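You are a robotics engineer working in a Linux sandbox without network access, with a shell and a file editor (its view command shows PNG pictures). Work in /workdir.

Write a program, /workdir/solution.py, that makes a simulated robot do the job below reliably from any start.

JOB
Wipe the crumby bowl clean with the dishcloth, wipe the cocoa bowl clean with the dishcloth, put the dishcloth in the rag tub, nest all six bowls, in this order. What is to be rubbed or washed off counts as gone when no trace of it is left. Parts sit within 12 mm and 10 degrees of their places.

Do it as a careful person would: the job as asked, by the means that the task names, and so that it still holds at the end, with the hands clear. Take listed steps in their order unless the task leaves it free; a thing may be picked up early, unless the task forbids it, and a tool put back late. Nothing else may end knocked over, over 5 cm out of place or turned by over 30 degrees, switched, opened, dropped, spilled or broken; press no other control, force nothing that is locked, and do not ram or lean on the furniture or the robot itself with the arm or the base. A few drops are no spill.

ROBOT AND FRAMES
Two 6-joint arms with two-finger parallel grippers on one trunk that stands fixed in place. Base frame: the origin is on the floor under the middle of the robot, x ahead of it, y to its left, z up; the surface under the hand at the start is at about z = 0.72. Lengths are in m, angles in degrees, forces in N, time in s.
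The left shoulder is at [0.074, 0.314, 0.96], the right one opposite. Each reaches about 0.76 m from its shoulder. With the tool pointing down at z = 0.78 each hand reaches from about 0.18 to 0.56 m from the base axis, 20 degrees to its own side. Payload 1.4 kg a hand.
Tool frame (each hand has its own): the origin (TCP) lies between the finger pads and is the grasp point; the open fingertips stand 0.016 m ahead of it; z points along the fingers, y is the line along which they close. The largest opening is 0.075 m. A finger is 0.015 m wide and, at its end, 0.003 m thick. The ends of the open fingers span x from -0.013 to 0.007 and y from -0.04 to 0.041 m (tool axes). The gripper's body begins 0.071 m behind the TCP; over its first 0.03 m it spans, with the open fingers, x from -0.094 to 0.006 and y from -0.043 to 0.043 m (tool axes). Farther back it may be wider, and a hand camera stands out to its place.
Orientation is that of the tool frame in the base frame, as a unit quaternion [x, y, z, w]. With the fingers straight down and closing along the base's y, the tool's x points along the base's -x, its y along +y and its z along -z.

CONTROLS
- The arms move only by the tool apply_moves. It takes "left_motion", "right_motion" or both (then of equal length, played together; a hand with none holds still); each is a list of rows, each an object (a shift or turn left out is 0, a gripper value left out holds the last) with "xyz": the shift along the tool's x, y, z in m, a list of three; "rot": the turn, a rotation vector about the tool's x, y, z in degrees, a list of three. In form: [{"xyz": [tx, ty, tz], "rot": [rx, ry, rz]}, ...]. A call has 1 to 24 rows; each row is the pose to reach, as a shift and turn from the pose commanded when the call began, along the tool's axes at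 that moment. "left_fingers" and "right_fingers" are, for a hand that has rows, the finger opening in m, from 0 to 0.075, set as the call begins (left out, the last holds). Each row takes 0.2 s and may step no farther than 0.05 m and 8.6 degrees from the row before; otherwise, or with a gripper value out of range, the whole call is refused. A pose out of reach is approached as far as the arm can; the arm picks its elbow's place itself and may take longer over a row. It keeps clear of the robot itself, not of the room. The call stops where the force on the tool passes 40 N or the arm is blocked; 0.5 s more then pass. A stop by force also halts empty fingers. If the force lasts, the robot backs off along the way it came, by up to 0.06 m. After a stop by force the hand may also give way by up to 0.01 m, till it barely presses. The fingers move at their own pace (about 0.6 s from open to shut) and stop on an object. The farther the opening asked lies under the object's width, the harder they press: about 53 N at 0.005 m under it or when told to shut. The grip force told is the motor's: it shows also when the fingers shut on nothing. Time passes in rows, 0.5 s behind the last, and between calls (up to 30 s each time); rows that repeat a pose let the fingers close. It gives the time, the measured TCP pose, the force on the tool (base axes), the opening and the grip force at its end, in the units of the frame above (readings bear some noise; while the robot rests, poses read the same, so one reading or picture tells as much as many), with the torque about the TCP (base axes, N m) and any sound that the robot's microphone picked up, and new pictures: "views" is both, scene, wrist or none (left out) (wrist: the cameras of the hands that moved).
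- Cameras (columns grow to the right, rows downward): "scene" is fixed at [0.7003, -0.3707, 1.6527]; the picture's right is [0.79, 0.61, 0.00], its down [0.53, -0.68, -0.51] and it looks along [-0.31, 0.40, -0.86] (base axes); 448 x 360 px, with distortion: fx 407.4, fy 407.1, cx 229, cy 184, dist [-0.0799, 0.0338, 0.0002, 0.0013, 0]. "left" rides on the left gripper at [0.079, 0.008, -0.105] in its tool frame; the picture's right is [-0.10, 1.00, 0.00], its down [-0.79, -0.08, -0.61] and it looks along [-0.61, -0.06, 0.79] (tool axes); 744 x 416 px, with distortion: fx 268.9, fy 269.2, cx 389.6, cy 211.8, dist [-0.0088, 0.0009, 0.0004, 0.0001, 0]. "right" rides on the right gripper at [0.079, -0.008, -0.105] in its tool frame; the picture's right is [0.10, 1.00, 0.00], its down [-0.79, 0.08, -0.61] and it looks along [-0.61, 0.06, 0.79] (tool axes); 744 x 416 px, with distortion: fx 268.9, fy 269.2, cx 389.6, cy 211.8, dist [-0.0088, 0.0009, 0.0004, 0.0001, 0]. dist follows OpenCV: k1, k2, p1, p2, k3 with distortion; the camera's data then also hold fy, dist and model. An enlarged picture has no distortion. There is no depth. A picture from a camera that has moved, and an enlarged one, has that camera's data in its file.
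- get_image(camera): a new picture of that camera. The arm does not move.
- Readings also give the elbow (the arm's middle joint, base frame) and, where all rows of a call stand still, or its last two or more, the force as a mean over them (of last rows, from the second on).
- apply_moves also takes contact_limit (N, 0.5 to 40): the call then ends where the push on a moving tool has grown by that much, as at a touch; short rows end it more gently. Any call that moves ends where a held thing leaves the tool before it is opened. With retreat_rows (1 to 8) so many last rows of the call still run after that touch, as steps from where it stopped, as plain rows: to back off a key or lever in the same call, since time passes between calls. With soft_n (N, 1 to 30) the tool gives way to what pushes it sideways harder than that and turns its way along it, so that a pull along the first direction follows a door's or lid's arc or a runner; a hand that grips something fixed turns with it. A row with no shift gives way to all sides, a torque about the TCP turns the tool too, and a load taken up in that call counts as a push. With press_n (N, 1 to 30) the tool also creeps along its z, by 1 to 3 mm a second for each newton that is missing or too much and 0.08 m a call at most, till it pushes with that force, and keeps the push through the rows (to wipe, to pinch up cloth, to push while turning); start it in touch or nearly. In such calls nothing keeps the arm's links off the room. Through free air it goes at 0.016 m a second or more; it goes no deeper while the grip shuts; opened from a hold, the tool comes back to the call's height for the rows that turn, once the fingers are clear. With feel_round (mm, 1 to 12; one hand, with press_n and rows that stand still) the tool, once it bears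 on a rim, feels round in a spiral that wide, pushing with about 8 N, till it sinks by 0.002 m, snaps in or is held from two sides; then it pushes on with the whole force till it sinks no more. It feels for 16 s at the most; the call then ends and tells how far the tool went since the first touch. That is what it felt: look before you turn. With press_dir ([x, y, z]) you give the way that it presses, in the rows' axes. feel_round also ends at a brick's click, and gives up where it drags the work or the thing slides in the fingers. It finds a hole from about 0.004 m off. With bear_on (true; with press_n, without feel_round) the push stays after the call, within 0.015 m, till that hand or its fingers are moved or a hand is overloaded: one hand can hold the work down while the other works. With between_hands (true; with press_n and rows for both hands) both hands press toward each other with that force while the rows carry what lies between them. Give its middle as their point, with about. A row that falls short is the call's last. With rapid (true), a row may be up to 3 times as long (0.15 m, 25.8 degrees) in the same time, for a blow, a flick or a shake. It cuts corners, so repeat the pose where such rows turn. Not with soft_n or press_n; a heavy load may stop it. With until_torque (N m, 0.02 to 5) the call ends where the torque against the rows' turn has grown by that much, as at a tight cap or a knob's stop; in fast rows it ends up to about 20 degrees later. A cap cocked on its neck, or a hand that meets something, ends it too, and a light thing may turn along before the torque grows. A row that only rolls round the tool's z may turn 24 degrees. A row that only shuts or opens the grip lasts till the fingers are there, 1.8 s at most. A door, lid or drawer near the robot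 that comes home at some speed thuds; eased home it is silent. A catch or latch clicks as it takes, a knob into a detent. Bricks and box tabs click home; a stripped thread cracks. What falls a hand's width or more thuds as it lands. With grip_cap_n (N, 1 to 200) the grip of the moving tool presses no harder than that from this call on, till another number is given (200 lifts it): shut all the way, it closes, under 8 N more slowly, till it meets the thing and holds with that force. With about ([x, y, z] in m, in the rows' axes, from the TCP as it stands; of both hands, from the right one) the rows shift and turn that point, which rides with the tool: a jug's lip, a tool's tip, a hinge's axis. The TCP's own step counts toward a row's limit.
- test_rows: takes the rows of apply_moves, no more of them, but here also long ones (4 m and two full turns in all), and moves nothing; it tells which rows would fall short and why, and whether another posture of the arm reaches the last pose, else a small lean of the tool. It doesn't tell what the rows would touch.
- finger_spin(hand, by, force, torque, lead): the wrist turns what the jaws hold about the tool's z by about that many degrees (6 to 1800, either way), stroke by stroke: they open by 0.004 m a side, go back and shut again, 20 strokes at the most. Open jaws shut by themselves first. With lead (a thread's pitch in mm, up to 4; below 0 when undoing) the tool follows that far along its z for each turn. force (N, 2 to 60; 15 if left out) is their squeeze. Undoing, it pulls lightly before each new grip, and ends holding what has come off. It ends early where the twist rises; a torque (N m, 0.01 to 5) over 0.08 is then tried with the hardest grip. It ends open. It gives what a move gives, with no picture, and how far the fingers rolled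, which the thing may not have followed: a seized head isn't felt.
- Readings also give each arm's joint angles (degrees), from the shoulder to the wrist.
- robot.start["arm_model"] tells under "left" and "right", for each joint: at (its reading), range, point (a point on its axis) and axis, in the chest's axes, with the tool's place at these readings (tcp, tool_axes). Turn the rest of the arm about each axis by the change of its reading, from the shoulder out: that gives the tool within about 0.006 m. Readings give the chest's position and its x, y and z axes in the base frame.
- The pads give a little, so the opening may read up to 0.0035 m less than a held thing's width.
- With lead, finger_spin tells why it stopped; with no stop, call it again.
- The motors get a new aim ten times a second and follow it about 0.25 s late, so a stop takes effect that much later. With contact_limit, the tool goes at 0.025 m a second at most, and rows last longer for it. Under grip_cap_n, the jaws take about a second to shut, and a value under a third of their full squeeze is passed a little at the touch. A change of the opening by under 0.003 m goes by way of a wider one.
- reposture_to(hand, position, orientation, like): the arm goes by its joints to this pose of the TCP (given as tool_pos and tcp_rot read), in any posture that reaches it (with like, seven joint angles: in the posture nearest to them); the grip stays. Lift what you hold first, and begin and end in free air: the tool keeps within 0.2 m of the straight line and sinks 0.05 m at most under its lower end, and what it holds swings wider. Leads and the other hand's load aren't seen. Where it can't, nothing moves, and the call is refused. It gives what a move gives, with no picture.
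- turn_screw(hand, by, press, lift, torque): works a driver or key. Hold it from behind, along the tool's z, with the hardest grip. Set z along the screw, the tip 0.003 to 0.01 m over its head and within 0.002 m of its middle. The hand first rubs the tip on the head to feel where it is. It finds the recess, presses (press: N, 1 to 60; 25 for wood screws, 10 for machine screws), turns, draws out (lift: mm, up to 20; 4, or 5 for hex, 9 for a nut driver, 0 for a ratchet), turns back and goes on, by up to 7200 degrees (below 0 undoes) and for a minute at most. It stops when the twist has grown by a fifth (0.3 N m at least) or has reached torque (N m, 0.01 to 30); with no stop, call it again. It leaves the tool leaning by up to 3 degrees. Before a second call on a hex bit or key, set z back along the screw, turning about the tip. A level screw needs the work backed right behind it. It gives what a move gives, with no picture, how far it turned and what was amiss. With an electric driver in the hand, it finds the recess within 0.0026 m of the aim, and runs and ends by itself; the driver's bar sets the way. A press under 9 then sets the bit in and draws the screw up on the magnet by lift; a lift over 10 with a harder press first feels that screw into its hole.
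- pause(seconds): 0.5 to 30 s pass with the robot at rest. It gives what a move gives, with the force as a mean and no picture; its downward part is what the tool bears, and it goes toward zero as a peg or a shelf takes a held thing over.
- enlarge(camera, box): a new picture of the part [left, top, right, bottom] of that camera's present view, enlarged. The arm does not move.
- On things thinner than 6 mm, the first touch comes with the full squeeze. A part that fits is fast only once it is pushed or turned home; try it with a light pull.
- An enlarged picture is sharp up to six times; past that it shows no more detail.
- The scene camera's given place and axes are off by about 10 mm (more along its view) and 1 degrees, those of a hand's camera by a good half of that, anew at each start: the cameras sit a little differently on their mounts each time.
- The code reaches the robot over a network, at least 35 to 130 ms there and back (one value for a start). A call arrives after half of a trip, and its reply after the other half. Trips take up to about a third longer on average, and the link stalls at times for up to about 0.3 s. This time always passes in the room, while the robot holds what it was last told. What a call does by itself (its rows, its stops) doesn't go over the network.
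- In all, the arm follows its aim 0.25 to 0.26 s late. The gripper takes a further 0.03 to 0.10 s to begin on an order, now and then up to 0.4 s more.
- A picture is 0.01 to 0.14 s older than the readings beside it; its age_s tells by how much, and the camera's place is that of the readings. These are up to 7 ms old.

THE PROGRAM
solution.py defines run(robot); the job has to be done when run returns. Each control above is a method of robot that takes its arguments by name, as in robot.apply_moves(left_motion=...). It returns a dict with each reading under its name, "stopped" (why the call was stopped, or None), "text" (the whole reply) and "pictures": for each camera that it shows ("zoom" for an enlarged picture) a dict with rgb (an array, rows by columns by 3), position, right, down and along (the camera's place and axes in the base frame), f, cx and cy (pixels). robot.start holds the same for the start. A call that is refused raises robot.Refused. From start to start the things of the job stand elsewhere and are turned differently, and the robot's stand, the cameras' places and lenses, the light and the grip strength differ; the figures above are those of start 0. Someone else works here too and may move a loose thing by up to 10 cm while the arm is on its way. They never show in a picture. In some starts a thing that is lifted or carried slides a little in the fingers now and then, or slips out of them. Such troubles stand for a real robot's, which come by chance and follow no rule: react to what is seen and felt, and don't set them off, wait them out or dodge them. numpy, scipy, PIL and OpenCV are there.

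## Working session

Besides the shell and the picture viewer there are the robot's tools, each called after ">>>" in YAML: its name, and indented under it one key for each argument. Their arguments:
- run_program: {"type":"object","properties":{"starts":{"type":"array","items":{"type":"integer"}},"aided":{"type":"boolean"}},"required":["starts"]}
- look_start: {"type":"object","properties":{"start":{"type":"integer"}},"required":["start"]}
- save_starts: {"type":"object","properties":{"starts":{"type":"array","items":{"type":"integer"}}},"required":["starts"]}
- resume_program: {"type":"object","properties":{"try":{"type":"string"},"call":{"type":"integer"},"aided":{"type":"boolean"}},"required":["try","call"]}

Start 0 reads:
time: 0.0
left_tool_pos: [0.2795, 0.5736, 0.9554]
left_tcp_rot: [-0.003, 1.0, 0.012, 0.0]
left_force: [0.2, 0.0, -1.0]
left_torque: [0.05, -0.01, 0.04]
left_gripper_width: 0.0748
left_grip_force: 0.0
left_joint angles: [-45.7, 23.1, 0.0, 82.2, 73.7, 91.0, -45.3]
left_elbow: [0.1463, 0.3884, 1.2011]
right_tool_pos: [0.2712, -0.0293, 0.956]
right_tcp_rot: [-0.003, 1.0, 0.01, 0.002]
right_force: [0.4, -0.1, -0.5]
right_torque: [0.02, 0.0, 0.0]
right_gripper_width: 0.0749
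right_grip_force: 0.1
right_joint angles: [46.4, 21.4, 0.0, 84.5, 73.2, 89.3, 46.1]
right_elbow: [0.138, -0.2142, 1.2071]
chest position: [0.0, 0.0001, 0.9601]
chest axes: [[1.0, 0.0, 0.0], [0.0, 1.0, 0.0], [0.0, 0.0, 1.0]]
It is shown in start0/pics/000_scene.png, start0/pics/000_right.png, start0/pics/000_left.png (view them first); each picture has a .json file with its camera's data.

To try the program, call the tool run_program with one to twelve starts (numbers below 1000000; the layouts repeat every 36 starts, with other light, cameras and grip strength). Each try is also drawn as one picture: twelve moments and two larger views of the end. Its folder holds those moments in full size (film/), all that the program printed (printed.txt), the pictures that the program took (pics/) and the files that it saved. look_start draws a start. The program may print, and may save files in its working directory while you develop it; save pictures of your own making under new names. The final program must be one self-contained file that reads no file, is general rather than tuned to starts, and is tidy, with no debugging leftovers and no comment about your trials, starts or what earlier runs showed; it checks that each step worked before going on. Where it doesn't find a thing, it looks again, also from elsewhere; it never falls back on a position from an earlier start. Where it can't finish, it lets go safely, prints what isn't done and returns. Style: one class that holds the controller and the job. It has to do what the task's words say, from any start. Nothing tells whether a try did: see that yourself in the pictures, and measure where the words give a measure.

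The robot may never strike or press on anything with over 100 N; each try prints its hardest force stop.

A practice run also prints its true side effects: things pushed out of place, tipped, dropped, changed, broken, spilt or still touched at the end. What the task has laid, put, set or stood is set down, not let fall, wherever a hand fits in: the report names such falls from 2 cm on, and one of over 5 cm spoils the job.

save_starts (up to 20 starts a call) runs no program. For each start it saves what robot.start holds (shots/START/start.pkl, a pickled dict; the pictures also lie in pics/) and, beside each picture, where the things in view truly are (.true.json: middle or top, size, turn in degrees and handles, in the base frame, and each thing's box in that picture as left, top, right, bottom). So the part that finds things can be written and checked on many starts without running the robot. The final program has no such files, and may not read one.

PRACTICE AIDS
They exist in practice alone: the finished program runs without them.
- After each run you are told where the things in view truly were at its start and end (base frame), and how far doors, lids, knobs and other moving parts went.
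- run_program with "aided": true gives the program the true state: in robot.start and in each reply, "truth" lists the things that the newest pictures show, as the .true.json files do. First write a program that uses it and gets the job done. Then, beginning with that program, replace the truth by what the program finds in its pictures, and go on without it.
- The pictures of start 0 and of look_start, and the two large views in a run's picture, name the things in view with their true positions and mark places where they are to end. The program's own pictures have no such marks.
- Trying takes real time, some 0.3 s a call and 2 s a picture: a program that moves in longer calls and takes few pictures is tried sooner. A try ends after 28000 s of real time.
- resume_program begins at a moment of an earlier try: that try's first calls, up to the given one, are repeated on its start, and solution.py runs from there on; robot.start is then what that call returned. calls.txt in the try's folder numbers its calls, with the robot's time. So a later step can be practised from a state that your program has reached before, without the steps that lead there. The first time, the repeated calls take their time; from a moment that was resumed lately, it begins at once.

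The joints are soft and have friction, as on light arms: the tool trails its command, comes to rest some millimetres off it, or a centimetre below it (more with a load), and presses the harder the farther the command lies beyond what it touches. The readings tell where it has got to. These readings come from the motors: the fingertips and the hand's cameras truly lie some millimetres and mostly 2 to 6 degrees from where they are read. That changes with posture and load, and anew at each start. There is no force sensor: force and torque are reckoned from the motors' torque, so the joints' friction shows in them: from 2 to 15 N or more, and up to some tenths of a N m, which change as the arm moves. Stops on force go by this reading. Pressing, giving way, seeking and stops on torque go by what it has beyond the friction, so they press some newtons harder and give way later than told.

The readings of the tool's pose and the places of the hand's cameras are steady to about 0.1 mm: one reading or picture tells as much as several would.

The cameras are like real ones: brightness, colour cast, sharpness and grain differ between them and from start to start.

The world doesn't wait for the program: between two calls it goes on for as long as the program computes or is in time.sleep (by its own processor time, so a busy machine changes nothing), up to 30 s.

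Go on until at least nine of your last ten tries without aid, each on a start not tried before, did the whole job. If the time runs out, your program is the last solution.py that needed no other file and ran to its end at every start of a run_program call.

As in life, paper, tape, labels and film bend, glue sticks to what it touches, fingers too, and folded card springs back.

```bash
cd /workdir; ls -laR . | head -50; cat start0/pics/*.json; nproc; python -V; pip list 2>/dev/null
```

```text
.:
total 16
drwxr-xr-x  4 agent agent 4096 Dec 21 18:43 .
drwxr-xr-x 22 root  root  4096 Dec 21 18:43 ..
drwxr-xr-x  2 agent agent 4096 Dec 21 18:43 pics
drwxr-xr-x  3 agent agent 4096 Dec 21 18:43 start0

./pics:
total 8
drwxr-xr-x 2 agent agent 4096 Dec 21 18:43 .
drwxr-xr-x 4 agent agent 4096 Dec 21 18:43 ..

./start0:
total 12
drwxr-xr-x 3 agent agent 4096 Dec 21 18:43 .
drwxr-xr-x 4 agent agent 4096 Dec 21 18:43 ..
drwxr-xr-x 2 agent agent 4096 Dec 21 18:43 pics

./start0/pics:
total 924
drwxr-xr-x 2 agent agent   4096 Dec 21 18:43 .
drwxr-xr-x 3 agent agent   4096 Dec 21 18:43 ..
-rw-r--r-- 1 agent agent    273 Jan  1  1970 000_left.json
-rw-r--r-- 1 agent agent 347325 Jan  1  1970 000_left.png
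-rw-r--r-- 1 agent agent    273 Jan  1  1970 000_right.json
-rw-r--r-- 1 agent agent 345679 Jan  1  1970 000_right.png
-rw-r--r-- 1 agent agent    276 Jan  1  1970 000_scene.json
-rw-r--r-- 1 agent agent 228473 Jan  1  1970 000_scene.png
{"position": [0.2, 0.5783, 1.0611], "right": [0.0916, 0.9955, 0.0248], "down": [0.788, -0.0877, 0.6093], "along": [0.6088, -0.0362, -0.7925], "f": 268.9, "cx": 389.6, "cy": 211.8, "fy": 269.2, "dist": [-0.0088, 0.0009, 0.0004, 0.0001, 0], "model": "radial", "age_s": 0.106}{"position": [0.1913, -0.0392, 1.0602], "right": [-0.1025, 0.9945, 0.02], "down": [0.7853, 0.0686, 0.6154], "along": [0.6106, 0.0788, -0.788], "f": 268.9, "cx": 389.6, "cy": 211.8, "fy": 269.2, "dist": [-0.0088, 0.0009, 0.0004, 0.0001, 0], "model": "radial", "age_s": 0.09}{"position": [0.7003, -0.3707, 1.6527], "right": [0.7915, 0.6111, 0.0], "down": [0.5263, -0.6816, -0.5084], "along": [-0.3107, 0.4024, -0.8611], "f": 407.4, "cx": 229.0, "cy": 184.0, "fy": 407.1, "dist": [-0.0799, 0.0338, 0.0002, 0.0013, 0], "model": "radial", "age_s": 0.114}2
Python 3.13.15
```

View /workdir/start0/pics/000_scene.png

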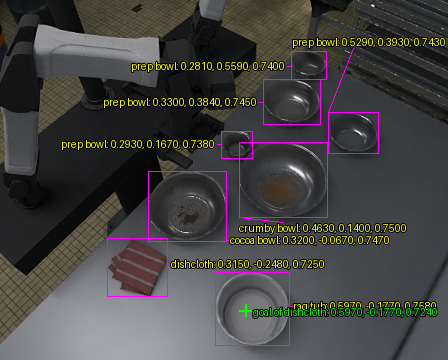

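View /workdir/start0/pics/000_right.png

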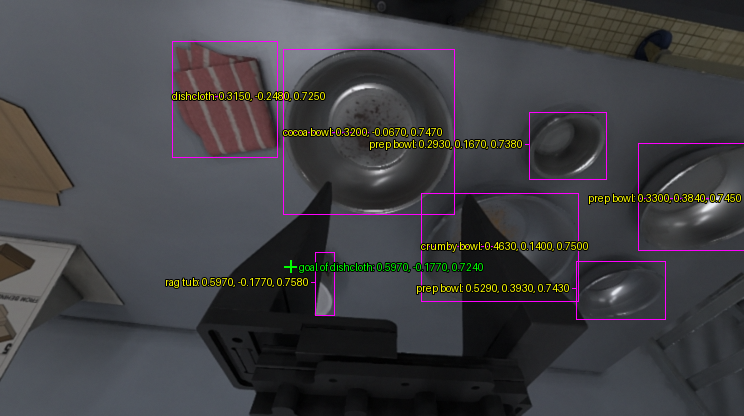

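View /workdir/start0/pics/000_left.png

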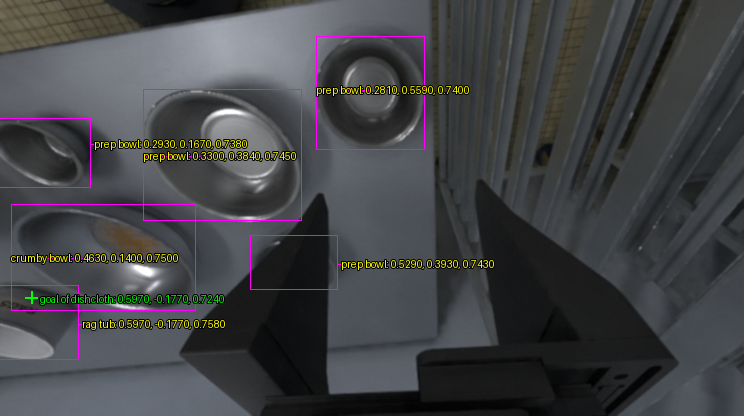

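>>> save_starts:
  starts: [0,1,2,3,4,5,6,7,8,9,10,11,12,13,14,15,16,17,18,19]

```text
shots/0: start.pkl, pics/000_scene.true.json, pics/000_right.true.json, pics/000_left.true.json
shots/1: start.pkl, pics/000_scene.true.json, pics/000_right.true.json, pics/000_left.true.json
shots/2: start.pkl, pics/000_scene.true.json, pics/000_right.true.json, pics/000_left.true.json
shots/3: start.pkl, pics/000_scene.true.json, pics/000_right.true.json, pics/000_left.true.json
shots/4: start.pkl, pics/000_scene.true.json, pics/000_right.true.json, pics/000_left.true.json
shots/5: start.pkl, pics/000_scene.true.json, pics/000_right.true.json, pics/000_left.true.json
shots/6: start.pkl, pics/000_scene.true.json, pics/000_right.true.json, pics/000_left.true.json
shots/7: start.pkl, pics/000_scene.true.json, pics/000_right.true.json, pics/000_left.true.json
shots/8: start.pkl, pics/000_scene.true.json, pics/000_right.true.json, pics/000_left.true.json
shots/9: start.pkl, pics/000_scene.true.json, pics/000_right.true.json, pics/000_left.true.json
shots/10: start.pkl, pics/000_scene.true.json, pics/000_right.true.json, pics/000_left.true.json
shots/11: start.pkl, pics/000_scene.true.json, pics/000_right.true.json, pics/000_left.true.json
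shots/12: start.pkl, pics/000_scene.true.json, pics/000_right.true.json, pics/000_left.true.json
shots/13: start.pkl, pics/000_scene.true.json, pics/000_right.true.json, pics/000_left.true.json
shots/14: start.pkl, pics/000_scene.true.json, pics/000_right.true.json, pics/000_left.true.json
shots/15: start.pkl, pics/000_scene.true.json, pics/000_right.true.json, pics/000_left.true.json
shots/16: start.pkl, pics/000_scene.true.json, pics/000_right.true.json, pics/000_left.true.json
shots/17: start.pkl, pics/000_scene.true.json, pics/000_right.true.json, pics/000_left.true.json
shots/18: start.pkl, pics/000_scene.true.json, pics/000_right.true.json, pics/000_left.true.json
shots/19: start.pkl, pics/000_scene.true.json, pics/000_right.true.json, pics/000_left.true.json
```

>>> look_start:
  start: 1

```text
time: 0.0
left_tool_pos: [0.283, 0.4325, 0.9542]
left_tcp_rot: [-0.003, 1.0, 0.004, -0.007]
left_force: [0.5, -0.2, 0.0]
left_torque: [0.02, -0.02, 0.01]
left_gripper_width: 0.0748
left_grip_force: 0.1
left_joint angles: [-26.1, 6.5, 0.0, 103.8, 70.3, 90.6, -25.8]
left_elbow: [0.1052, 0.3214, 1.2207]
right_tool_pos: [0.3482, -0.1852, 0.9549]
right_tcp_rot: [-0.002, 1.0, 0.007, 0.002]
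right_force: [0.5, 1.0, -0.7]
right_torque: [0.02, 0.02, -0.02]
right_gripper_width: 0.075
right_grip_force: 0.1
right_joint angles: [18.8, 17.1, 0.0, 90.5, 71.9, 89.3, 18.6]
right_elbow: [0.154, -0.2661, 1.2102]
chest position: [0.0001, -0.0001, 0.9598]
chest axes: [[1.0, 0.0, 0.0], [0.0, 1.0, 0.0], [0.0, 0.0, 1.0]]
pictures: runs/002_start1/pics/000_scene.png, runs/002_start1/pics/000_right.png, runs/002_start1/pics/000_left.png
```

>>> save_starts:
  starts: [20,21,22,23,24,25,26,27,28,29,30,31,32,33,34,35]

```text
shots/20: start.pkl, pics/000_scene.true.json, pics/000_right.true.json, pics/000_left.true.json
shots/21: start.pkl, pics/000_scene.true.json, pics/000_right.true.json, pics/000_left.true.json
shots/22: start.pkl, pics/000_scene.true.json, pics/000_right.true.json, pics/000_left.true.json
shots/23: start.pkl, pics/000_scene.true.json, pics/000_right.true.json, pics/000_left.true.json
shots/24: start.pkl, pics/000_scene.true.json, pics/000_right.true.json, pics/000_left.true.json
shots/25: start.pkl, pics/000_scene.true.json, pics/000_right.true.json, pics/000_left.true.json
shots/26: start.pkl, pics/000_scene.true.json, pics/000_right.true.json, pics/000_left.true.json
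shots/27: start.pkl, pics/000_scene.true.json, pics/000_right.true.json, pics/000_left.true.json
shots/28: start.pkl, pics/000_scene.true.json, pics/000_right.true.json, pics/000_left.true.json
shots/29: start.pkl, pics/000_scene.true.json, pics/000_right.true.json, pics/000_left.true.json
shots/30: start.pkl, pics/000_scene.true.json, pics/000_right.true.json, pics/000_left.true.json
shots/31: start.pkl, pics/000_scene.true.json, pics/000_right.true.json, pics/000_left.true.json
shots/32: start.pkl, pics/000_scene.true.json, pics/000_right.true.json, pics/000_left.true.json
shots/33: start.pkl, pics/000_scene.true.json, pics/000_right.true.json, pics/000_left.true.json
shots/34: start.pkl, pics/000_scene.true.json, pics/000_right.true.json, pics/000_left.true.json
shots/35: start.pkl, pics/000_scene.true.json, pics/000_right.true.json, pics/000_left.true.json
```

```bash
cd /workdir; cat shots/0/pics/000_scene.true.json; echo; python -c "
import pickle
d=pickle.load(open('shots/0/start.pkl','rb'))
for k,v in d.items():
    if k=='pictures':
        for c,p in v.items(): print(c,{a:(b if a!='rgb' else b.shape) for a,b in p.items()})
    else: print(k,':',v)
import numpy, scipy, cv2, PIL
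print(numpy.__version__,scipy.__version__,cv2.__version__)
"; ls shots/0/pics; free -g
```

```text
{"time_s": 0.0, "things": [{"name": "dishcloth", "centre": [0.315, -0.248, 0.725], "corners": [[0.359, -0.195, 0.733], [0.256, -0.205, 0.727], [0.258, -0.298, 0.721], [0.389, -0.285, 0.724]], "top_z": 0.735, "box": [107, 238, 167, 296]}, {"name": "crumby bowl", "centre": [0.463, 0.14, 0.75], "size": [0.221, 0.221, 0.059], "yaw": -90.0, "tilt": 0, "foot_top_z": [0.72, 0.779], "box": [239, 142, 327, 217]}, {"name": "cocoa bowl", "centre": [0.32, -0.067, 0.747], "size": [0.191, 0.191, 0.054], "yaw": -93.0, "tilt": 0, "foot_top_z": [0.72, 0.775], "box": [148, 171, 226, 241]}, {"name": "rag tub", "top": [0.597, -0.177, 0.724], "size": [0.094, 0.094], "yaw": -101.0}, {"name": "prep bowl", "centre": [0.33, 0.384, 0.745], "size": [0.163, 0.163, 0.05], "yaw": -85.0, "tilt": 0, "foot_top_z": [0.72, 0.77], "box": [263, 79, 320, 124]}, {"name": "prep bowl", "centre": [0.529, 0.393, 0.743], "size": [0.135, 0.135, 0.046], "yaw": -55.0, "tilt": 0, "foot_top_z": [0.72, 0.765], "box": [328, 112, 378, 153]}, {"name": "prep bowl", "centre": [0.281, 0.559, 0.74], "size": [0.109, 0.109, 0.041], "yaw": 157.0, "tilt": 0, "foot_top_z": [0.72, 0.761], "box": [291, 51, 326, 79]}, {"name": "prep bowl", "centre": [0.293, 0.167, 0.738], "size": [0.083, 0.083, 0.036], "yaw": -86.0, "tilt": 0, "foot_top_z": [0.72, 0.757], "box": [221, 131, 252, 158]}, {"name": "rag tub", "centre": [0.597, -0.177, 0.758], "size": [0.148, 0.148, 0.075], "yaw": -101.0, "tilt": 0, "foot_top_z": [0.72, 0.795], "box": [215, 272, 289, 345]}]}
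stopped : None
text : time: 0.0
left_tool_pos: [0.2795, 0.5736, 0.9554]
left_tcp_rot: [-0.003, 1.0, 0.012, 0.0]
left_force: [0.2, 0.0, -1.0]
left_torque: [0.05, -0.01, 0.04]
left_gripper_width: 0.0748
left_grip_force: 0.0
left_joint angles: [-45.7, 23.1, 0.0, 82.2, 73.7, 91.0, -45.3]
left_elbow: [0.1463, 0.3884, 1.2011]
right_tool_pos: [0.2712, -0.0293, 0.956]
right_tcp_rot: [-0.003, 1.0, 0.01, 0.002]
right_force: [0.4, -0.1, -0.5]
right_torque: [0.02, 0.0, 0.0]
right_gripper_width: 0.0749
right_grip_force: 0.1
right_joint angles: [46.4, 21.4, 0.0, 84.5, 73.2, 89.3, 46.1]
right_elbow: [0.138, -0.2142, 1.2071]
chest position: [0.0, 0.0001, 0.9601]
chest axes: [[1.0, 0.0, 0.0], [0.0, 1.0, 0.0], [0.0, 0.0, 1.0]]
time : 0.0
left_tool_pos : [0.2795, 0.5736, 0.9554]
left_tcp_rot : [-0.003, 1.0, 0.012, 0.0]
left_force : [0.2, 0.0, -1.0]
left_torque : [0.05, -0.01, 0.04]
left_gripper_width : 0.0748
left_grip_force : 0.0
left_joint angles : [-45.7, 23.1, 0.0, 82.2, 73.7, 91.0, -45.3]
left_elbow : [0.1463, 0.3884, 1.2011]
right_tool_pos : [0.2712, -0.0293, 0.956]
right_tcp_rot : [-0.003, 1.0, 0.01, 0.002]
right_force : [0.4, -0.1, -0.5]
right_torque : [0.02, 0.0, 0.0]
right_gripper_width : 0.0749
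right_grip_force : 0.1
right_joint angles : [46.4, 21.4, 0.0, 84.5, 73.2, 89.3, 46.1]
right_elbow : [0.138, -0.2142, 1.2071]
chest position : [0.0, 0.0001, 0.9601]
chest axes : [[1.0, 0.0, 0.0], [0.0, 1.0, 0.0], [0.0, 0.0, 1.0]]
scene {'position': array([ 0.7003, -0.3707,  1.6527]), 'right': array([0.7915, 0.6111, 0.    ]), 'down': array([ 0.5263, -0.6816, -0.5084]), 'along': array([-0.3107,  0.4024, -0.8611]), 'f': 407.4, 'cx': 229.0, 'cy': 184.0, 'fy': 407.1, 'dist': array([-0.0799,  0.0338,  0.0002,  0.0013,  0.    ]), 'model': 'radial', 'age_s': 0.114, 'rgb': (360, 448, 3)}
right {'position': array([ 0.1913, -0.0392,  1.0602]), 'right': array([-0.1025,  0.9945,  0.02  ]), 'down': array([0.7853, 0.0686, 0.6154]), 'along': array([ 0.6106,  0.0788, -0.788 ]), 'f': 268.9, 'cx': 389.6, 'cy': 211.8, 'fy': 269.2, 'dist': array([-0.0088,  0.0009,  0.0004,  0.0001,  0.    ]), 'model': 'radial', 'age_s': 0.09, 'rgb': (416, 744, 3)}
left {'position': array([0.2   , 0.5783, 1.0611]), 'right': array([0.0916, 0.9955, 0.0248]), 'down': array([ 0.788 , -0.0877,  0.6093]), 'along': array([ 0.6088, -0.0362, -0.7925]), 'f': 268.9, 'cx': 389.6, 'cy': 211.8, 'fy': 269.2, 'dist': array([-0.0088,  0.0009,  0.0004,  0.0001,  0.    ]), 'model': 'radial', 'age_s': 0.106, 'rgb': (416, 744, 3)}
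arm_model : {'left': {'at': [-45.67, 23.13, 0.0, 82.22, 73.65, 90.99, -45.35], 'range': [[-148.0, 173.0], [-88.0, 118.0], [0.0, 0.0], [2.0, 175.0], [-88.0, 88.0], [2.0, 178.0], [-118.0, 118.0]], 'point': [[0.06, 0.3, -0.0409], [0.074, 0.3143, 0.0], [0.074, 0.3143, 0.0], [0.1465, 0.3885, 0.2428], [0.3227, 0.5688, 0.2358], [0.3511, 0.598, 0.1625], [0.3235, 0.5706, 0.1265]], 'axis': [[0.0, 0.0, -1.0], [-0.7153, 0.6988, 0.0], [0.0, 0.0, 0.0], [-0.7153, 0.6988, 0.0], [-0.7153, 0.6988, 0.0], [0.6987, 0.7152, 0.0173], [0.0003, -0.0244, 0.9997]], 'slides': [False, False, False, False, False, False, False], 'tcp': [0.2795, 0.5736, -0.0045], 'tool_axes': [[-1.0, -0.0057, 0.0001], [-0.0057, 0.9997, 0.0245], [-0.0003, 0.0244, -0.9997]]}, 'right': {'at': [46.41, 21.38, 0.0, 84.54, 73.16, 89.33, 46.11], 'range': [[-148.0, 173.0], [-88.0, 118.0], [0.0, 0.0], [2.0, 175.0], [-88.0, 88.0], [2.0, 178.0], [-118.0, 118.0]], 'point': [[0.06, -0.3, -0.0409], [0.0738, -0.2855, 0.0], [0.0738, -0.2855, 0.0], [0.1401, -0.2158, 0.2458], [0.3139, -0.0332, 0.2364], [0.342, -0.0038, 0.163], [0.3149, -0.0317, 0.1271]], 'axis': [[0.0, 0.0, 1.0], [-0.7243, 0.6895, 0.0], [0.0, 0.0, 0.0], [-0.7243, 0.6895, 0.0], [-0.7243, 0.6895, 0.0], [-0.6894, -0.7242, -0.0162], [0.0027, 0.0198, -0.9998]], 'slides': [False, False, False, False, False, False, False], 'tcp': [0.2712, -0.0293, -0.004], 'tool_axes': [[-1.0, -0.0052, -0.0029], [-0.0053, 0.9998, 0.0198], [0.0027, 0.0198, -0.9998]]}}
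2.3.5 1.16.1 4.12.0
000_left.json
000_left.png
000_left.true.json
000_right.json
000_right.png
000_right.true.json
000_scene.json
000_scene.png
000_scene.true.json
               total        used        free      shared  buff/cache   available
Mem:               3           0           3           0           0           3
Swap:              0           0           0
```

```bash
cd /workdir; mkdir -p dev; cat > dev/summ.py <<'E'
import pickle,json,numpy as np,cv2
ims=[]
for s in range(36):
    d=pickle.load(open(f'shots/{s}/start.pkl','rb'))
    t=json.load(open(f'shots/{s}/pics/000_scene.true.json'))['things']
    out=[]
    for x in t:
        if 'centre' in x:
            out.append(f"{x['name'][:5]}({x['centre'][0]:.2f},{x['centre'][1]:.2f})"+(f"d{x['size'][0]*1000:.0f}h{x['size'][2]*1000:.0f}" if 'size' in x else ''))
    z=[x['foot_top_z'][0] for x in t if 'foot_top_z' in x]
    print(s,z[0],' '.join(out))
    print('    ',d['pictures']['scene']['position'],d['pictures']['scene']['along'],d['pictures']['scene']['f'],d['pictures']['scene']['rgb'].shape,d['left_tool_pos'],d['right_tool_pos'],d['pictures']['left']['f'],d['pictures']['left']['rgb'].shape)
    im=d['pictures']['scene']['rgb'].copy()
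    im=cv2.resize(im,(448,360))
    cv2.putText(im,str(s),(5,25),0,0.8,(255,255,0),2)
    ims.append(im)
for k in range(3):
    g=np.vstack([np.hstack(ims[k*12+r*4:k*12+r*4+4]) for r in range(3)])
    cv2.imwrite(f'dev/sheet{k}.png',g[:,:,::-1])
E
python dev/summ.py
```

```text
0 0.72 dishc(0.32,-0.25) crumb(0.46,0.14)d221h59 cocoa(0.32,-0.07)d191h54 prep (0.33,0.38)d163h50 prep (0.53,0.39)d135h46 prep (0.28,0.56)d109h41 prep (0.29,0.17)d83h36 rag t(0.60,-0.18)d148h75
     [ 0.7003 -0.3707  1.6527] [-0.3107  0.4024 -0.8611] 407.4 (360, 448, 3) [0.2795, 0.5736, 0.9554] [0.2712, -0.0293, 0.956] 268.9 (416, 744, 3)
1 0.72 dishc(0.41,-0.40) crumb(0.56,-0.01)d221h59 cocoa(0.42,-0.23)d191h54 prep (0.40,0.20)d163h50 prep (0.60,0.24)d135h46 prep (0.39,0.41)d109h41 prep (0.37,-0.03)d83h36
     [ 0.7303 -0.7096  1.4329] [-0.3545  0.6241 -0.6963] 366.5 (360, 448, 3) [0.283, 0.4325, 0.9542] [0.3482, -0.1852, 0.9549] 268.9 (416, 744, 3)
2 0.72 dishc(0.41,-0.40) crumb(0.56,-0.01)d221h59 cocoa(0.42,-0.23)d191h54 prep (0.45,0.19)d163h50 prep (0.80,0.21)d135h46 prep (0.44,0.38)d109h41 prep (0.38,0.02)d83h36
     [ 0.7587 -0.6698  1.5304] [-0.2981  0.5752 -0.7618] 325.3 (360, 448, 3) [0.2872, 0.4294, 1.0191] [0.3387, -0.252, 0.9553] 268.9 (416, 744, 3)
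3 0.72 dishc(0.36,-0.40) crumb(0.51,-0.01)d221h59 cocoa(0.37,-0.23)d191h54 prep (0.38,0.19)d163h50 prep (0.56,0.25)d135h46 prep (0.35,0.38)d109h41 prep (0.34,0.00)d83h36 rag t(0.65,-0.31)d148h75
     [ 0.6424 -0.5458  1.5806] [-0.3021  0.4329 -0.8493] 362.8 (360, 448, 3) [0.3275, 0.0756, 0.9555] [0.3207, -0.2295, 0.9547] 268.9 (416, 744, 3)
4 0.72 dishc(0.36,-0.30) crumb(0.51,0.09)d221h59 cocoa(0.37,-0.11)d191h54 prep (0.37,0.28)d163h50 prep (0.69,0.32)d135h46 prep (0.34,0.47)d109h41 prep (0.33,0.05)d83h36 rag t(0.61,-0.20)d148h75
     [ 0.8051 -0.5495  1.5135] [-0.4091  0.5346 -0.7394] 321.8 (360, 448, 3) [0.3409, 0.1988, 0.9556] [0.316, -0.1045, 0.9791] 268.9 (416, 744, 3)
5 0.72 dishc(0.32,-0.30) crumb(0.46,0.09)d221h59 cocoa(0.33,-0.11)d191h54 prep (0.32,0.33)d163h50 prep (0.52,0.35)d135h46 prep (0.37,0.51)d109h41 prep (0.29,0.09)d83h36 rag t(0.53,-0.20)d148h75
     [0.014  0.8292 1.4719] [ 0.2587 -0.6922 -0.6737] 402.3 (360, 448, 3) [0.3079, 0.1257, 0.9554] [0.256, -0.0912, 1.0151] 268.9 (416, 744, 3)
6 0.72 dishc(0.36,-0.35) crumb(0.51,0.04)d221h59 cocoa(0.37,-0.18)d191h54 prep (0.38,0.24)d163h50 prep (0.65,0.28)d135h46 prep (0.33,0.44)d109h41 prep (0.32,-0.01)d83h36 rag t(0.65,-0.19)d148h75
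     [0.5661 0.6269 1.6784] [-0.1116 -0.5053 -0.8557] 335.9 (360, 448, 3) [0.27, 0.4534, 0.953] [0.2987, -0.148, 0.9908] 268.9 (416, 744, 3)
7 0.72 dishc(0.41,-0.25) crumb(0.56,0.14)d221h59 cocoa(0.41,-0.07)d191h54 prep (0.40,0.33)d163h50 prep (0.66,0.43)d135h46 prep (0.48,0.53)d109h41 prep (0.38,0.09)d83h36
     [ 0.3942 -0.546   1.5678] [ 0.0256  0.6077 -0.7937] 408.0 (360, 448, 3) [0.3289, 0.2172, 0.9548] [0.2684, -0.0447, 0.9555] 268.9 (416, 744, 3)
8 0.72 dishc(0.41,-0.30) crumb(0.56,0.09)d221h59 cocoa(0.42,-0.12)d191h54 prep (0.47,0.29)d163h50 prep (0.79,0.25)d135h46 prep (0.47,0.46)d109h41 prep (0.39,0.06)d83h36 rag t(0.70,-0.19)d148h75
     [ 0.6897 -0.531   1.6337] [-0.2376  0.5004 -0.8326] 337.2 (360, 448, 3) [0.2543, 0.4729, 1.0142] [0.3176, -0.1017, 0.9553] 268.9 (416, 744, 3)
9 0.72 dishc(0.41,-0.40) crumb(0.56,-0.01)d221h59 cocoa(0.43,-0.22)d191h54 prep (0.42,0.20)d163h50 prep (0.65,0.22)d135h46 prep (0.48,0.40)d109h41 prep (0.37,0.02)d83h36
     [ 0.4866 -0.5196  1.6615] [-0.068   0.4558 -0.8875] 373.3 (360, 448, 3) [0.2827, 0.4311, 0.9959] [0.2791, -0.1838, 1.0035] 268.9 (416, 744, 3)
10 0.72 dishc(0.27,-0.35) crumb(0.41,0.04)d221h59 cocoa(0.28,-0.17)d191h54 prep (0.24,0.25)d163h50 prep (0.54,0.37)d135h46 prep (0.28,0.47)d109h41 prep (0.21,0.04)d83h36 rag t(0.49,-0.17)d148h75
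     [0.7032 0.5616 1.6639] [-0.3271 -0.4341 -0.8394] 295.3 (360, 448, 3) [0.2697, 0.4533, 0.9533] [0.3571, -0.168, 0.9552] 268.9 (416, 744, 3)
11 0.72 dishc(0.32,-0.40) crumb(0.46,-0.01)d221h59 cocoa(0.33,-0.22)d191h54 prep (0.32,0.19)d163h50 prep (0.55,0.19)d135h46 prep (0.33,0.38)d109h41 prep (0.29,-0.02)d83h36 rag t(0.57,-0.31)d148h75
     [0.6976 0.3969 1.65  ] [-0.2994 -0.4061 -0.8634] 334.7 (360, 448, 3) [0.2873, 0.4222, 0.9917] [0.3283, -0.2219, 0.9976] 268.9 (416, 744, 3)
12 0.72 dishc(0.32,-0.30) crumb(0.46,0.09)d221h59 cocoa(0.32,-0.13)d191h54 prep (0.39,0.29)d163h50 prep (0.67,0.26)d135h46 prep (0.38,0.48)d109h41 prep (0.27,0.07)d83h36 rag t(0.58,-0.21)d148h75 empty(0.50,0.92)d655h1645
     [ 0.7065 -0.4592  1.6436] [-0.2566  0.4708 -0.8441] 428.6 (360, 448, 3) [0.3159, 0.5408, 0.9568] [0.3541, -0.1688, 0.9599] 268.9 (416, 744, 3)
13 0.72 dishc(0.41,-0.40) crumb(0.56,-0.01)d221h59 cocoa(0.43,-0.23)d191h54 prep (0.42,0.18)d163h50 prep (0.68,0.34)d135h46 prep (0.45,0.35)d109h41 prep (0.37,-0.05)d83h36 rag t(0.68,-0.32)d148h75
     [ 0.6222 -0.6178  1.6192] [-0.2065  0.4878 -0.8482] 379.0 (360, 448, 3) [0.2878, 0.4264, 0.9993] [0.3378, -0.2074, 0.9552] 268.9 (416, 744, 3)
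14 0.72 dishc(0.32,-0.35) crumb(0.46,0.04)d221h59 cocoa(0.32,-0.17)d191h54 prep (0.35,0.25)d163h50 prep (0.64,0.27)d135h46 prep (0.45,0.43)d109h41 prep (0.28,0.03)d83h36 rag t(0.54,-0.20)d148h75
     [ 0.7156 -0.4397  1.6421] [-0.3737  0.4043 -0.8348] 333.9 (360, 448, 3) [0.2706, 0.4514, 0.999] [0.3381, -0.2062, 0.9818] 268.9 (416, 744, 3)
15 0.72 dishc(0.27,-0.30) crumb(0.41,0.09)d221h59 cocoa(0.26,-0.12)d191h54 prep (0.32,0.34)d163h50 prep (0.51,0.35)d135h46 prep (0.30,0.50)d109h41 prep (0.23,0.09)d83h36 rag t(0.51,-0.14)d148h75
     [ 0.5445 -0.6881  1.3705] [-0.3573  0.715  -0.6009] 353.7 (360, 448, 3) [0.3035, 0.1404, 0.9901] [0.3044, -0.1248, 0.9556] 268.9 (416, 744, 3)
16 0.72 dishc(0.32,-0.35) crumb(0.46,0.04)d221h59 cocoa(0.33,-0.17)d191h54 prep (0.34,0.24)d163h50 prep (0.61,0.30)d135h46 prep (0.30,0.43)d109h41 prep (0.28,0.06)d83h36 rag t(0.57,-0.24)d148h75
     [ 0.6989 -0.66    1.4271] [-0.3913  0.6282 -0.6725] 330.7 (360, 448, 3) [0.2709, 0.4503, 0.9517] [0.3044, -0.1373, 0.9858] 268.9 (416, 744, 3)
17 0.72 dishc(0.27,-0.45) crumb(0.41,-0.06)d221h59 cocoa(0.28,-0.26)d191h54 prep (0.27,0.15)d163h50 prep (0.55,0.17)d135h46 prep (0.34,0.34)d109h41 prep (0.23,-0.07)d83h36 rag t(0.49,-0.35)d148h75
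     [ 0.6741 -0.6474  1.4492] [-0.4034  0.5468 -0.7337] 340.3 (360, 448, 3) [0.2713, 0.0374, 0.9552] [0.2978, -0.2579, 0.9543] 268.9 (416, 744, 3)
18 0.72 dishc(0.36,-0.35) crumb(0.51,0.04)d221h59 cocoa(0.38,-0.18)d191h54 prep (0.37,0.25)d163h50 prep (0.74,0.21)d135h46 prep (0.56,0.41)d109h41 prep (0.32,0.03)d83h36 rag t(0.63,-0.26)d148h75
     [0.6774 0.6049 1.6795] [-0.1933 -0.5091 -0.8387] 298.8 (360, 448, 3) [0.2732, 0.4492, 0.9537] [0.2861, -0.1738, 0.9936] 268.9 (416, 744, 3)
19 0.72 dishc(0.32,-0.40) crumb(0.46,-0.01)d221h59 cocoa(0.33,-0.21)d191h54 prep (0.31,0.20)d163h50 prep (0.57,0.29)d135h46 prep (0.31,0.37)d109h41 prep (0.29,-0.03)d83h36 rag t(0.59,-0.33)d148h75 empty(0.50,0.82)d655h1645
     [ 0.7291 -0.7101  1.3486] [-0.4305  0.6465 -0.6299] 337.3 (360, 448, 3) [0.2873, 0.4247, 0.9529] [0.3294, -0.2135, 0.9549] 268.9 (416, 744, 3)
20 0.72 dishc(0.32,-0.40) crumb(0.46,-0.01)d221h59 cocoa(0.32,-0.23)d191h54 prep (0.32,0.18)d163h50 prep (0.68,0.17)d135h46 prep (0.43,0.37)d109h41 prep (0.26,-0.05)d83h36 rag t(0.55,-0.26)d148h75
     [ 0.7277 -0.7089  1.4154] [-0.3905  0.6576 -0.6443] 326.2 (360, 448, 3) [0.2864, 0.4224, 0.9504] [0.3037, -0.2446, 0.9551] 268.9 (416, 744, 3)
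21 0.72 dishc(0.32,-0.30) crumb(0.46,0.09)d221h59 cocoa(0.33,-0.11)d191h54 prep (0.36,0.30)d163h50 prep (0.55,0.30)d135h46 prep (0.36,0.47)d109h41 prep (0.28,0.13)d83h36 rag t(0.53,-0.22)d148h75
     [ 0.6441 -0.5494  1.5144] [-0.3629  0.5196 -0.7735] 347.7 (360, 448, 3) [0.2517, 0.4783, 0.9543] [0.3118, -0.1194, 1.0006] 268.9 (416, 744, 3)
22 0.72 dishc(0.32,-0.45) crumb(0.46,-0.06)d221h59 cocoa(0.31,-0.27)d191h54 prep (0.31,0.14)d163h50 prep (0.52,0.27)d135h46 prep (0.34,0.31)d109h41 prep (0.28,-0.04)d83h36 rag t(0.54,-0.35)d148h75
     [0.7633 0.3177 1.6762] [-0.3467 -0.3537 -0.8687] 287.1 (360, 448, 3) [0.2688, 0.0431, 0.9898] [0.3116, -0.2403, 1.0272] 268.9 (416, 744, 3)
23 0.72 dishc(0.27,-0.30) crumb(0.41,0.09)d221h59 cocoa(0.28,-0.11)d191h54 prep (0.26,0.29)d163h50 prep (0.54,0.41)d135h46 prep (0.27,0.46)d109h41 prep (0.22,0.11)d83h36 rag t(0.52,-0.22)d148h75 empty(0.45,0.92)d655h1645
     [-0.4171  0.6502  1.8647] [ 0.4951 -0.4233 -0.7588] 447.4 (360, 448, 3) [0.3123, 0.5392, 0.9562] [0.3239, -0.077, 0.9558] 268.9 (416, 744, 3)
24 0.72 dishc(0.41,-0.25) crumb(0.56,0.14)d221h59 cocoa(0.42,-0.07)d191h54 prep (0.43,0.36)d163h50 prep (0.66,0.40)d135h46 prep (0.43,0.54)d109h41 prep (0.38,0.20)d83h36 rag t(0.62,-0.14)d148h75
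     [0.8143 0.6245 1.6554] [-0.3144 -0.4432 -0.8395] 308.4 (360, 448, 3) [0.2905, 0.5646, 0.9566] [0.2719, -0.0433, 0.9544] 268.9 (416, 744, 3)
25 0.72 dishc(0.36,-0.40) crumb(0.51,-0.01)d221h59 cocoa(0.38,-0.21)d191h54 prep (0.37,0.20)d163h50 prep (0.60,0.25)d135h46 prep (0.35,0.38)d109h41 prep (0.31,-0.05)d83h36 rag t(0.69,-0.27)d148h75
     [0.6209 0.5339 1.6783] [-0.1411 -0.5134 -0.8465] 296.8 (360, 448, 3) [0.2829, 0.4272, 0.9907] [0.3328, -0.2579, 1.0205] 268.9 (416, 744, 3)
26 0.72 dishc(0.36,-0.35) crumb(0.51,0.04)d221h59 cocoa(0.38,-0.16)d191h54 prep (0.35,0.24)d163h50 prep (0.55,0.25)d135h46 prep (0.60,0.40)d109h41 prep (0.32,0.07)d83h36
     [ 0.4709 -0.6601  1.5087] [-0.1145  0.6403 -0.7596] 362.8 (360, 448, 3) [0.2711, 0.4518, 1.0178] [0.2525, -0.1, 1.0229] 268.9 (416, 744, 3)
27 0.72 dishc(0.41,-0.30) crumb(0.56,0.09)d221h59 cocoa(0.43,-0.11)d191h54 prep (0.47,0.30)d163h50 prep (0.71,0.31)d135h46 prep (0.50,0.50)d109h41 prep (0.39,0.13)d83h36
     [ 0.6786 -0.5536  1.5774] [-0.268   0.5146 -0.8145] 348.1 (360, 448, 3) [0.2545, 0.4755, 0.9542] [0.3074, -0.127, 1.0112] 268.9 (416, 744, 3)
28 0.72 dishc(0.41,-0.40) crumb(0.56,-0.01)d221h59 cocoa(0.43,-0.22)d191h54 prep (0.41,0.21)d163h50 prep (0.70,0.22)d135h46 prep (0.38,0.39)d109h41 prep (0.37,-0.06)d83h36 rag t(0.65,-0.26)d148h75
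     [ 0.8585 -0.8133  1.7951] [-0.3187  0.5515 -0.7709] 447.4 (360, 448, 3) [0.2829, 0.4337, 0.9533] [0.3001, -0.1457, 0.9854] 268.9 (416, 744, 3)
29 0.72 dishc(0.36,-0.45) crumb(0.51,-0.06)d221h59 cocoa(0.37,-0.28)d191h54 prep (0.36,0.15)d163h50 prep (0.61,0.19)d135h46 prep (0.36,0.34)d109h41 prep (0.31,-0.10)d83h36 rag t(0.62,-0.33)d148h75 empty(0.55,0.77)d655h1645
     [ 0.7436 -0.5092  1.5789] [-0.37    0.4038 -0.8367] 340.3 (360, 448, 3) [0.2974, 0.4042, 0.9835] [0.2903, -0.2668, 0.987] 268.9 (416, 744, 3)
30 0.72 dishc(0.36,-0.35) crumb(0.51,0.04)d221h59 cocoa(0.37,-0.18)d191h54 prep (0.36,0.24)d163h50 prep (0.64,0.31)d135h46 prep (0.37,0.42)d109h41 prep (0.33,0.07)d83h36 rag t(0.62,-0.18)d148h75
     [ 0.6362 -0.5903  1.5496] [-0.2883  0.543  -0.7887] 343.0 (360, 448, 3) [0.2703, 0.4514, 0.9819] [0.3109, -0.1204, 0.9553] 268.9 (416, 744, 3)
31 0.72 dishc(0.27,-0.35) crumb(0.41,0.04)d221h59 cocoa(0.27,-0.18)d191h54 prep (0.27,0.24)d163h50 prep (0.47,0.26)d135h46 prep (0.27,0.43)d109h41 prep (0.21,0.04)d83h36 rag t(0.51,-0.25)d148h75
     [ 0.7016 -0.4336  1.5572] [-0.4399  0.3777 -0.8148] 347.3 (360, 448, 3) [0.2526, 0.102, 1.0177] [0.2929, -0.1609, 1.0256] 268.9 (416, 744, 3)
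32 0.72 dishc(0.32,-0.40) crumb(0.46,-0.01)d221h59 cocoa(0.33,-0.21)d191h54 prep (0.32,0.20)d163h50 prep (0.51,0.20)d135h46 prep (0.35,0.39)d109h41 prep (0.28,-0.04)d83h36 rag t(0.61,-0.31)d148h75
     [ 0.5216 -0.6839  1.4778] [-0.2487  0.5985 -0.7616] 360.9 (360, 448, 3) [0.2859, 0.4264, 0.9533] [0.2903, -0.1637, 1.0033] 268.9 (416, 744, 3)
33 0.72 dishc(0.36,-0.40) crumb(0.51,-0.01)d221h59 cocoa(0.36,-0.22)d191h54 prep (0.42,0.22)d163h50 prep (0.71,0.20)d135h46 prep (0.46,0.40)d109h41 prep (0.32,-0.03)d83h36 rag t(0.64,-0.25)d148h75
     [ 0.8001 -0.6144  1.4952] [-0.4084  0.539  -0.7367] 327.8 (360, 448, 3) [0.2811, 0.4317, 1.0042] [0.3275, -0.2202, 1.0061] 268.9 (416, 744, 3)
34 0.72 dishc(0.36,-0.40) crumb(0.51,-0.01)d221h59 cocoa(0.38,-0.21)d191h54 prep (0.36,0.20)d163h50 prep (0.62,0.21)d135h46 prep (0.39,0.37)d109h41 prep (0.33,0.01)d83h36 rag t(0.63,-0.30)d148h75
     [0.7427 0.4093 1.6524] [-0.3033 -0.4421 -0.8442] 307.7 (360, 448, 3) [0.2635, 0.0724, 0.9908] [0.3261, -0.223, 0.9548] 268.9 (416, 744, 3)
35 0.72 dishc(0.41,-0.30) crumb(0.56,0.09)d221h59 cocoa(0.42,-0.12)d191h54 prep (0.42,0.31)d163h50 prep (0.62,0.39)d135h46 prep (0.42,0.52)d109h41 prep (0.37,0.09)d83h36
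     [ 0.7219 -0.4176  1.6406] [-0.3301  0.414  -0.8483] 337.6 (360, 448, 3) [0.2534, 0.4771, 0.9932] [0.2531, -0.0999, 1.0224] 268.9 (416, 744, 3)
```

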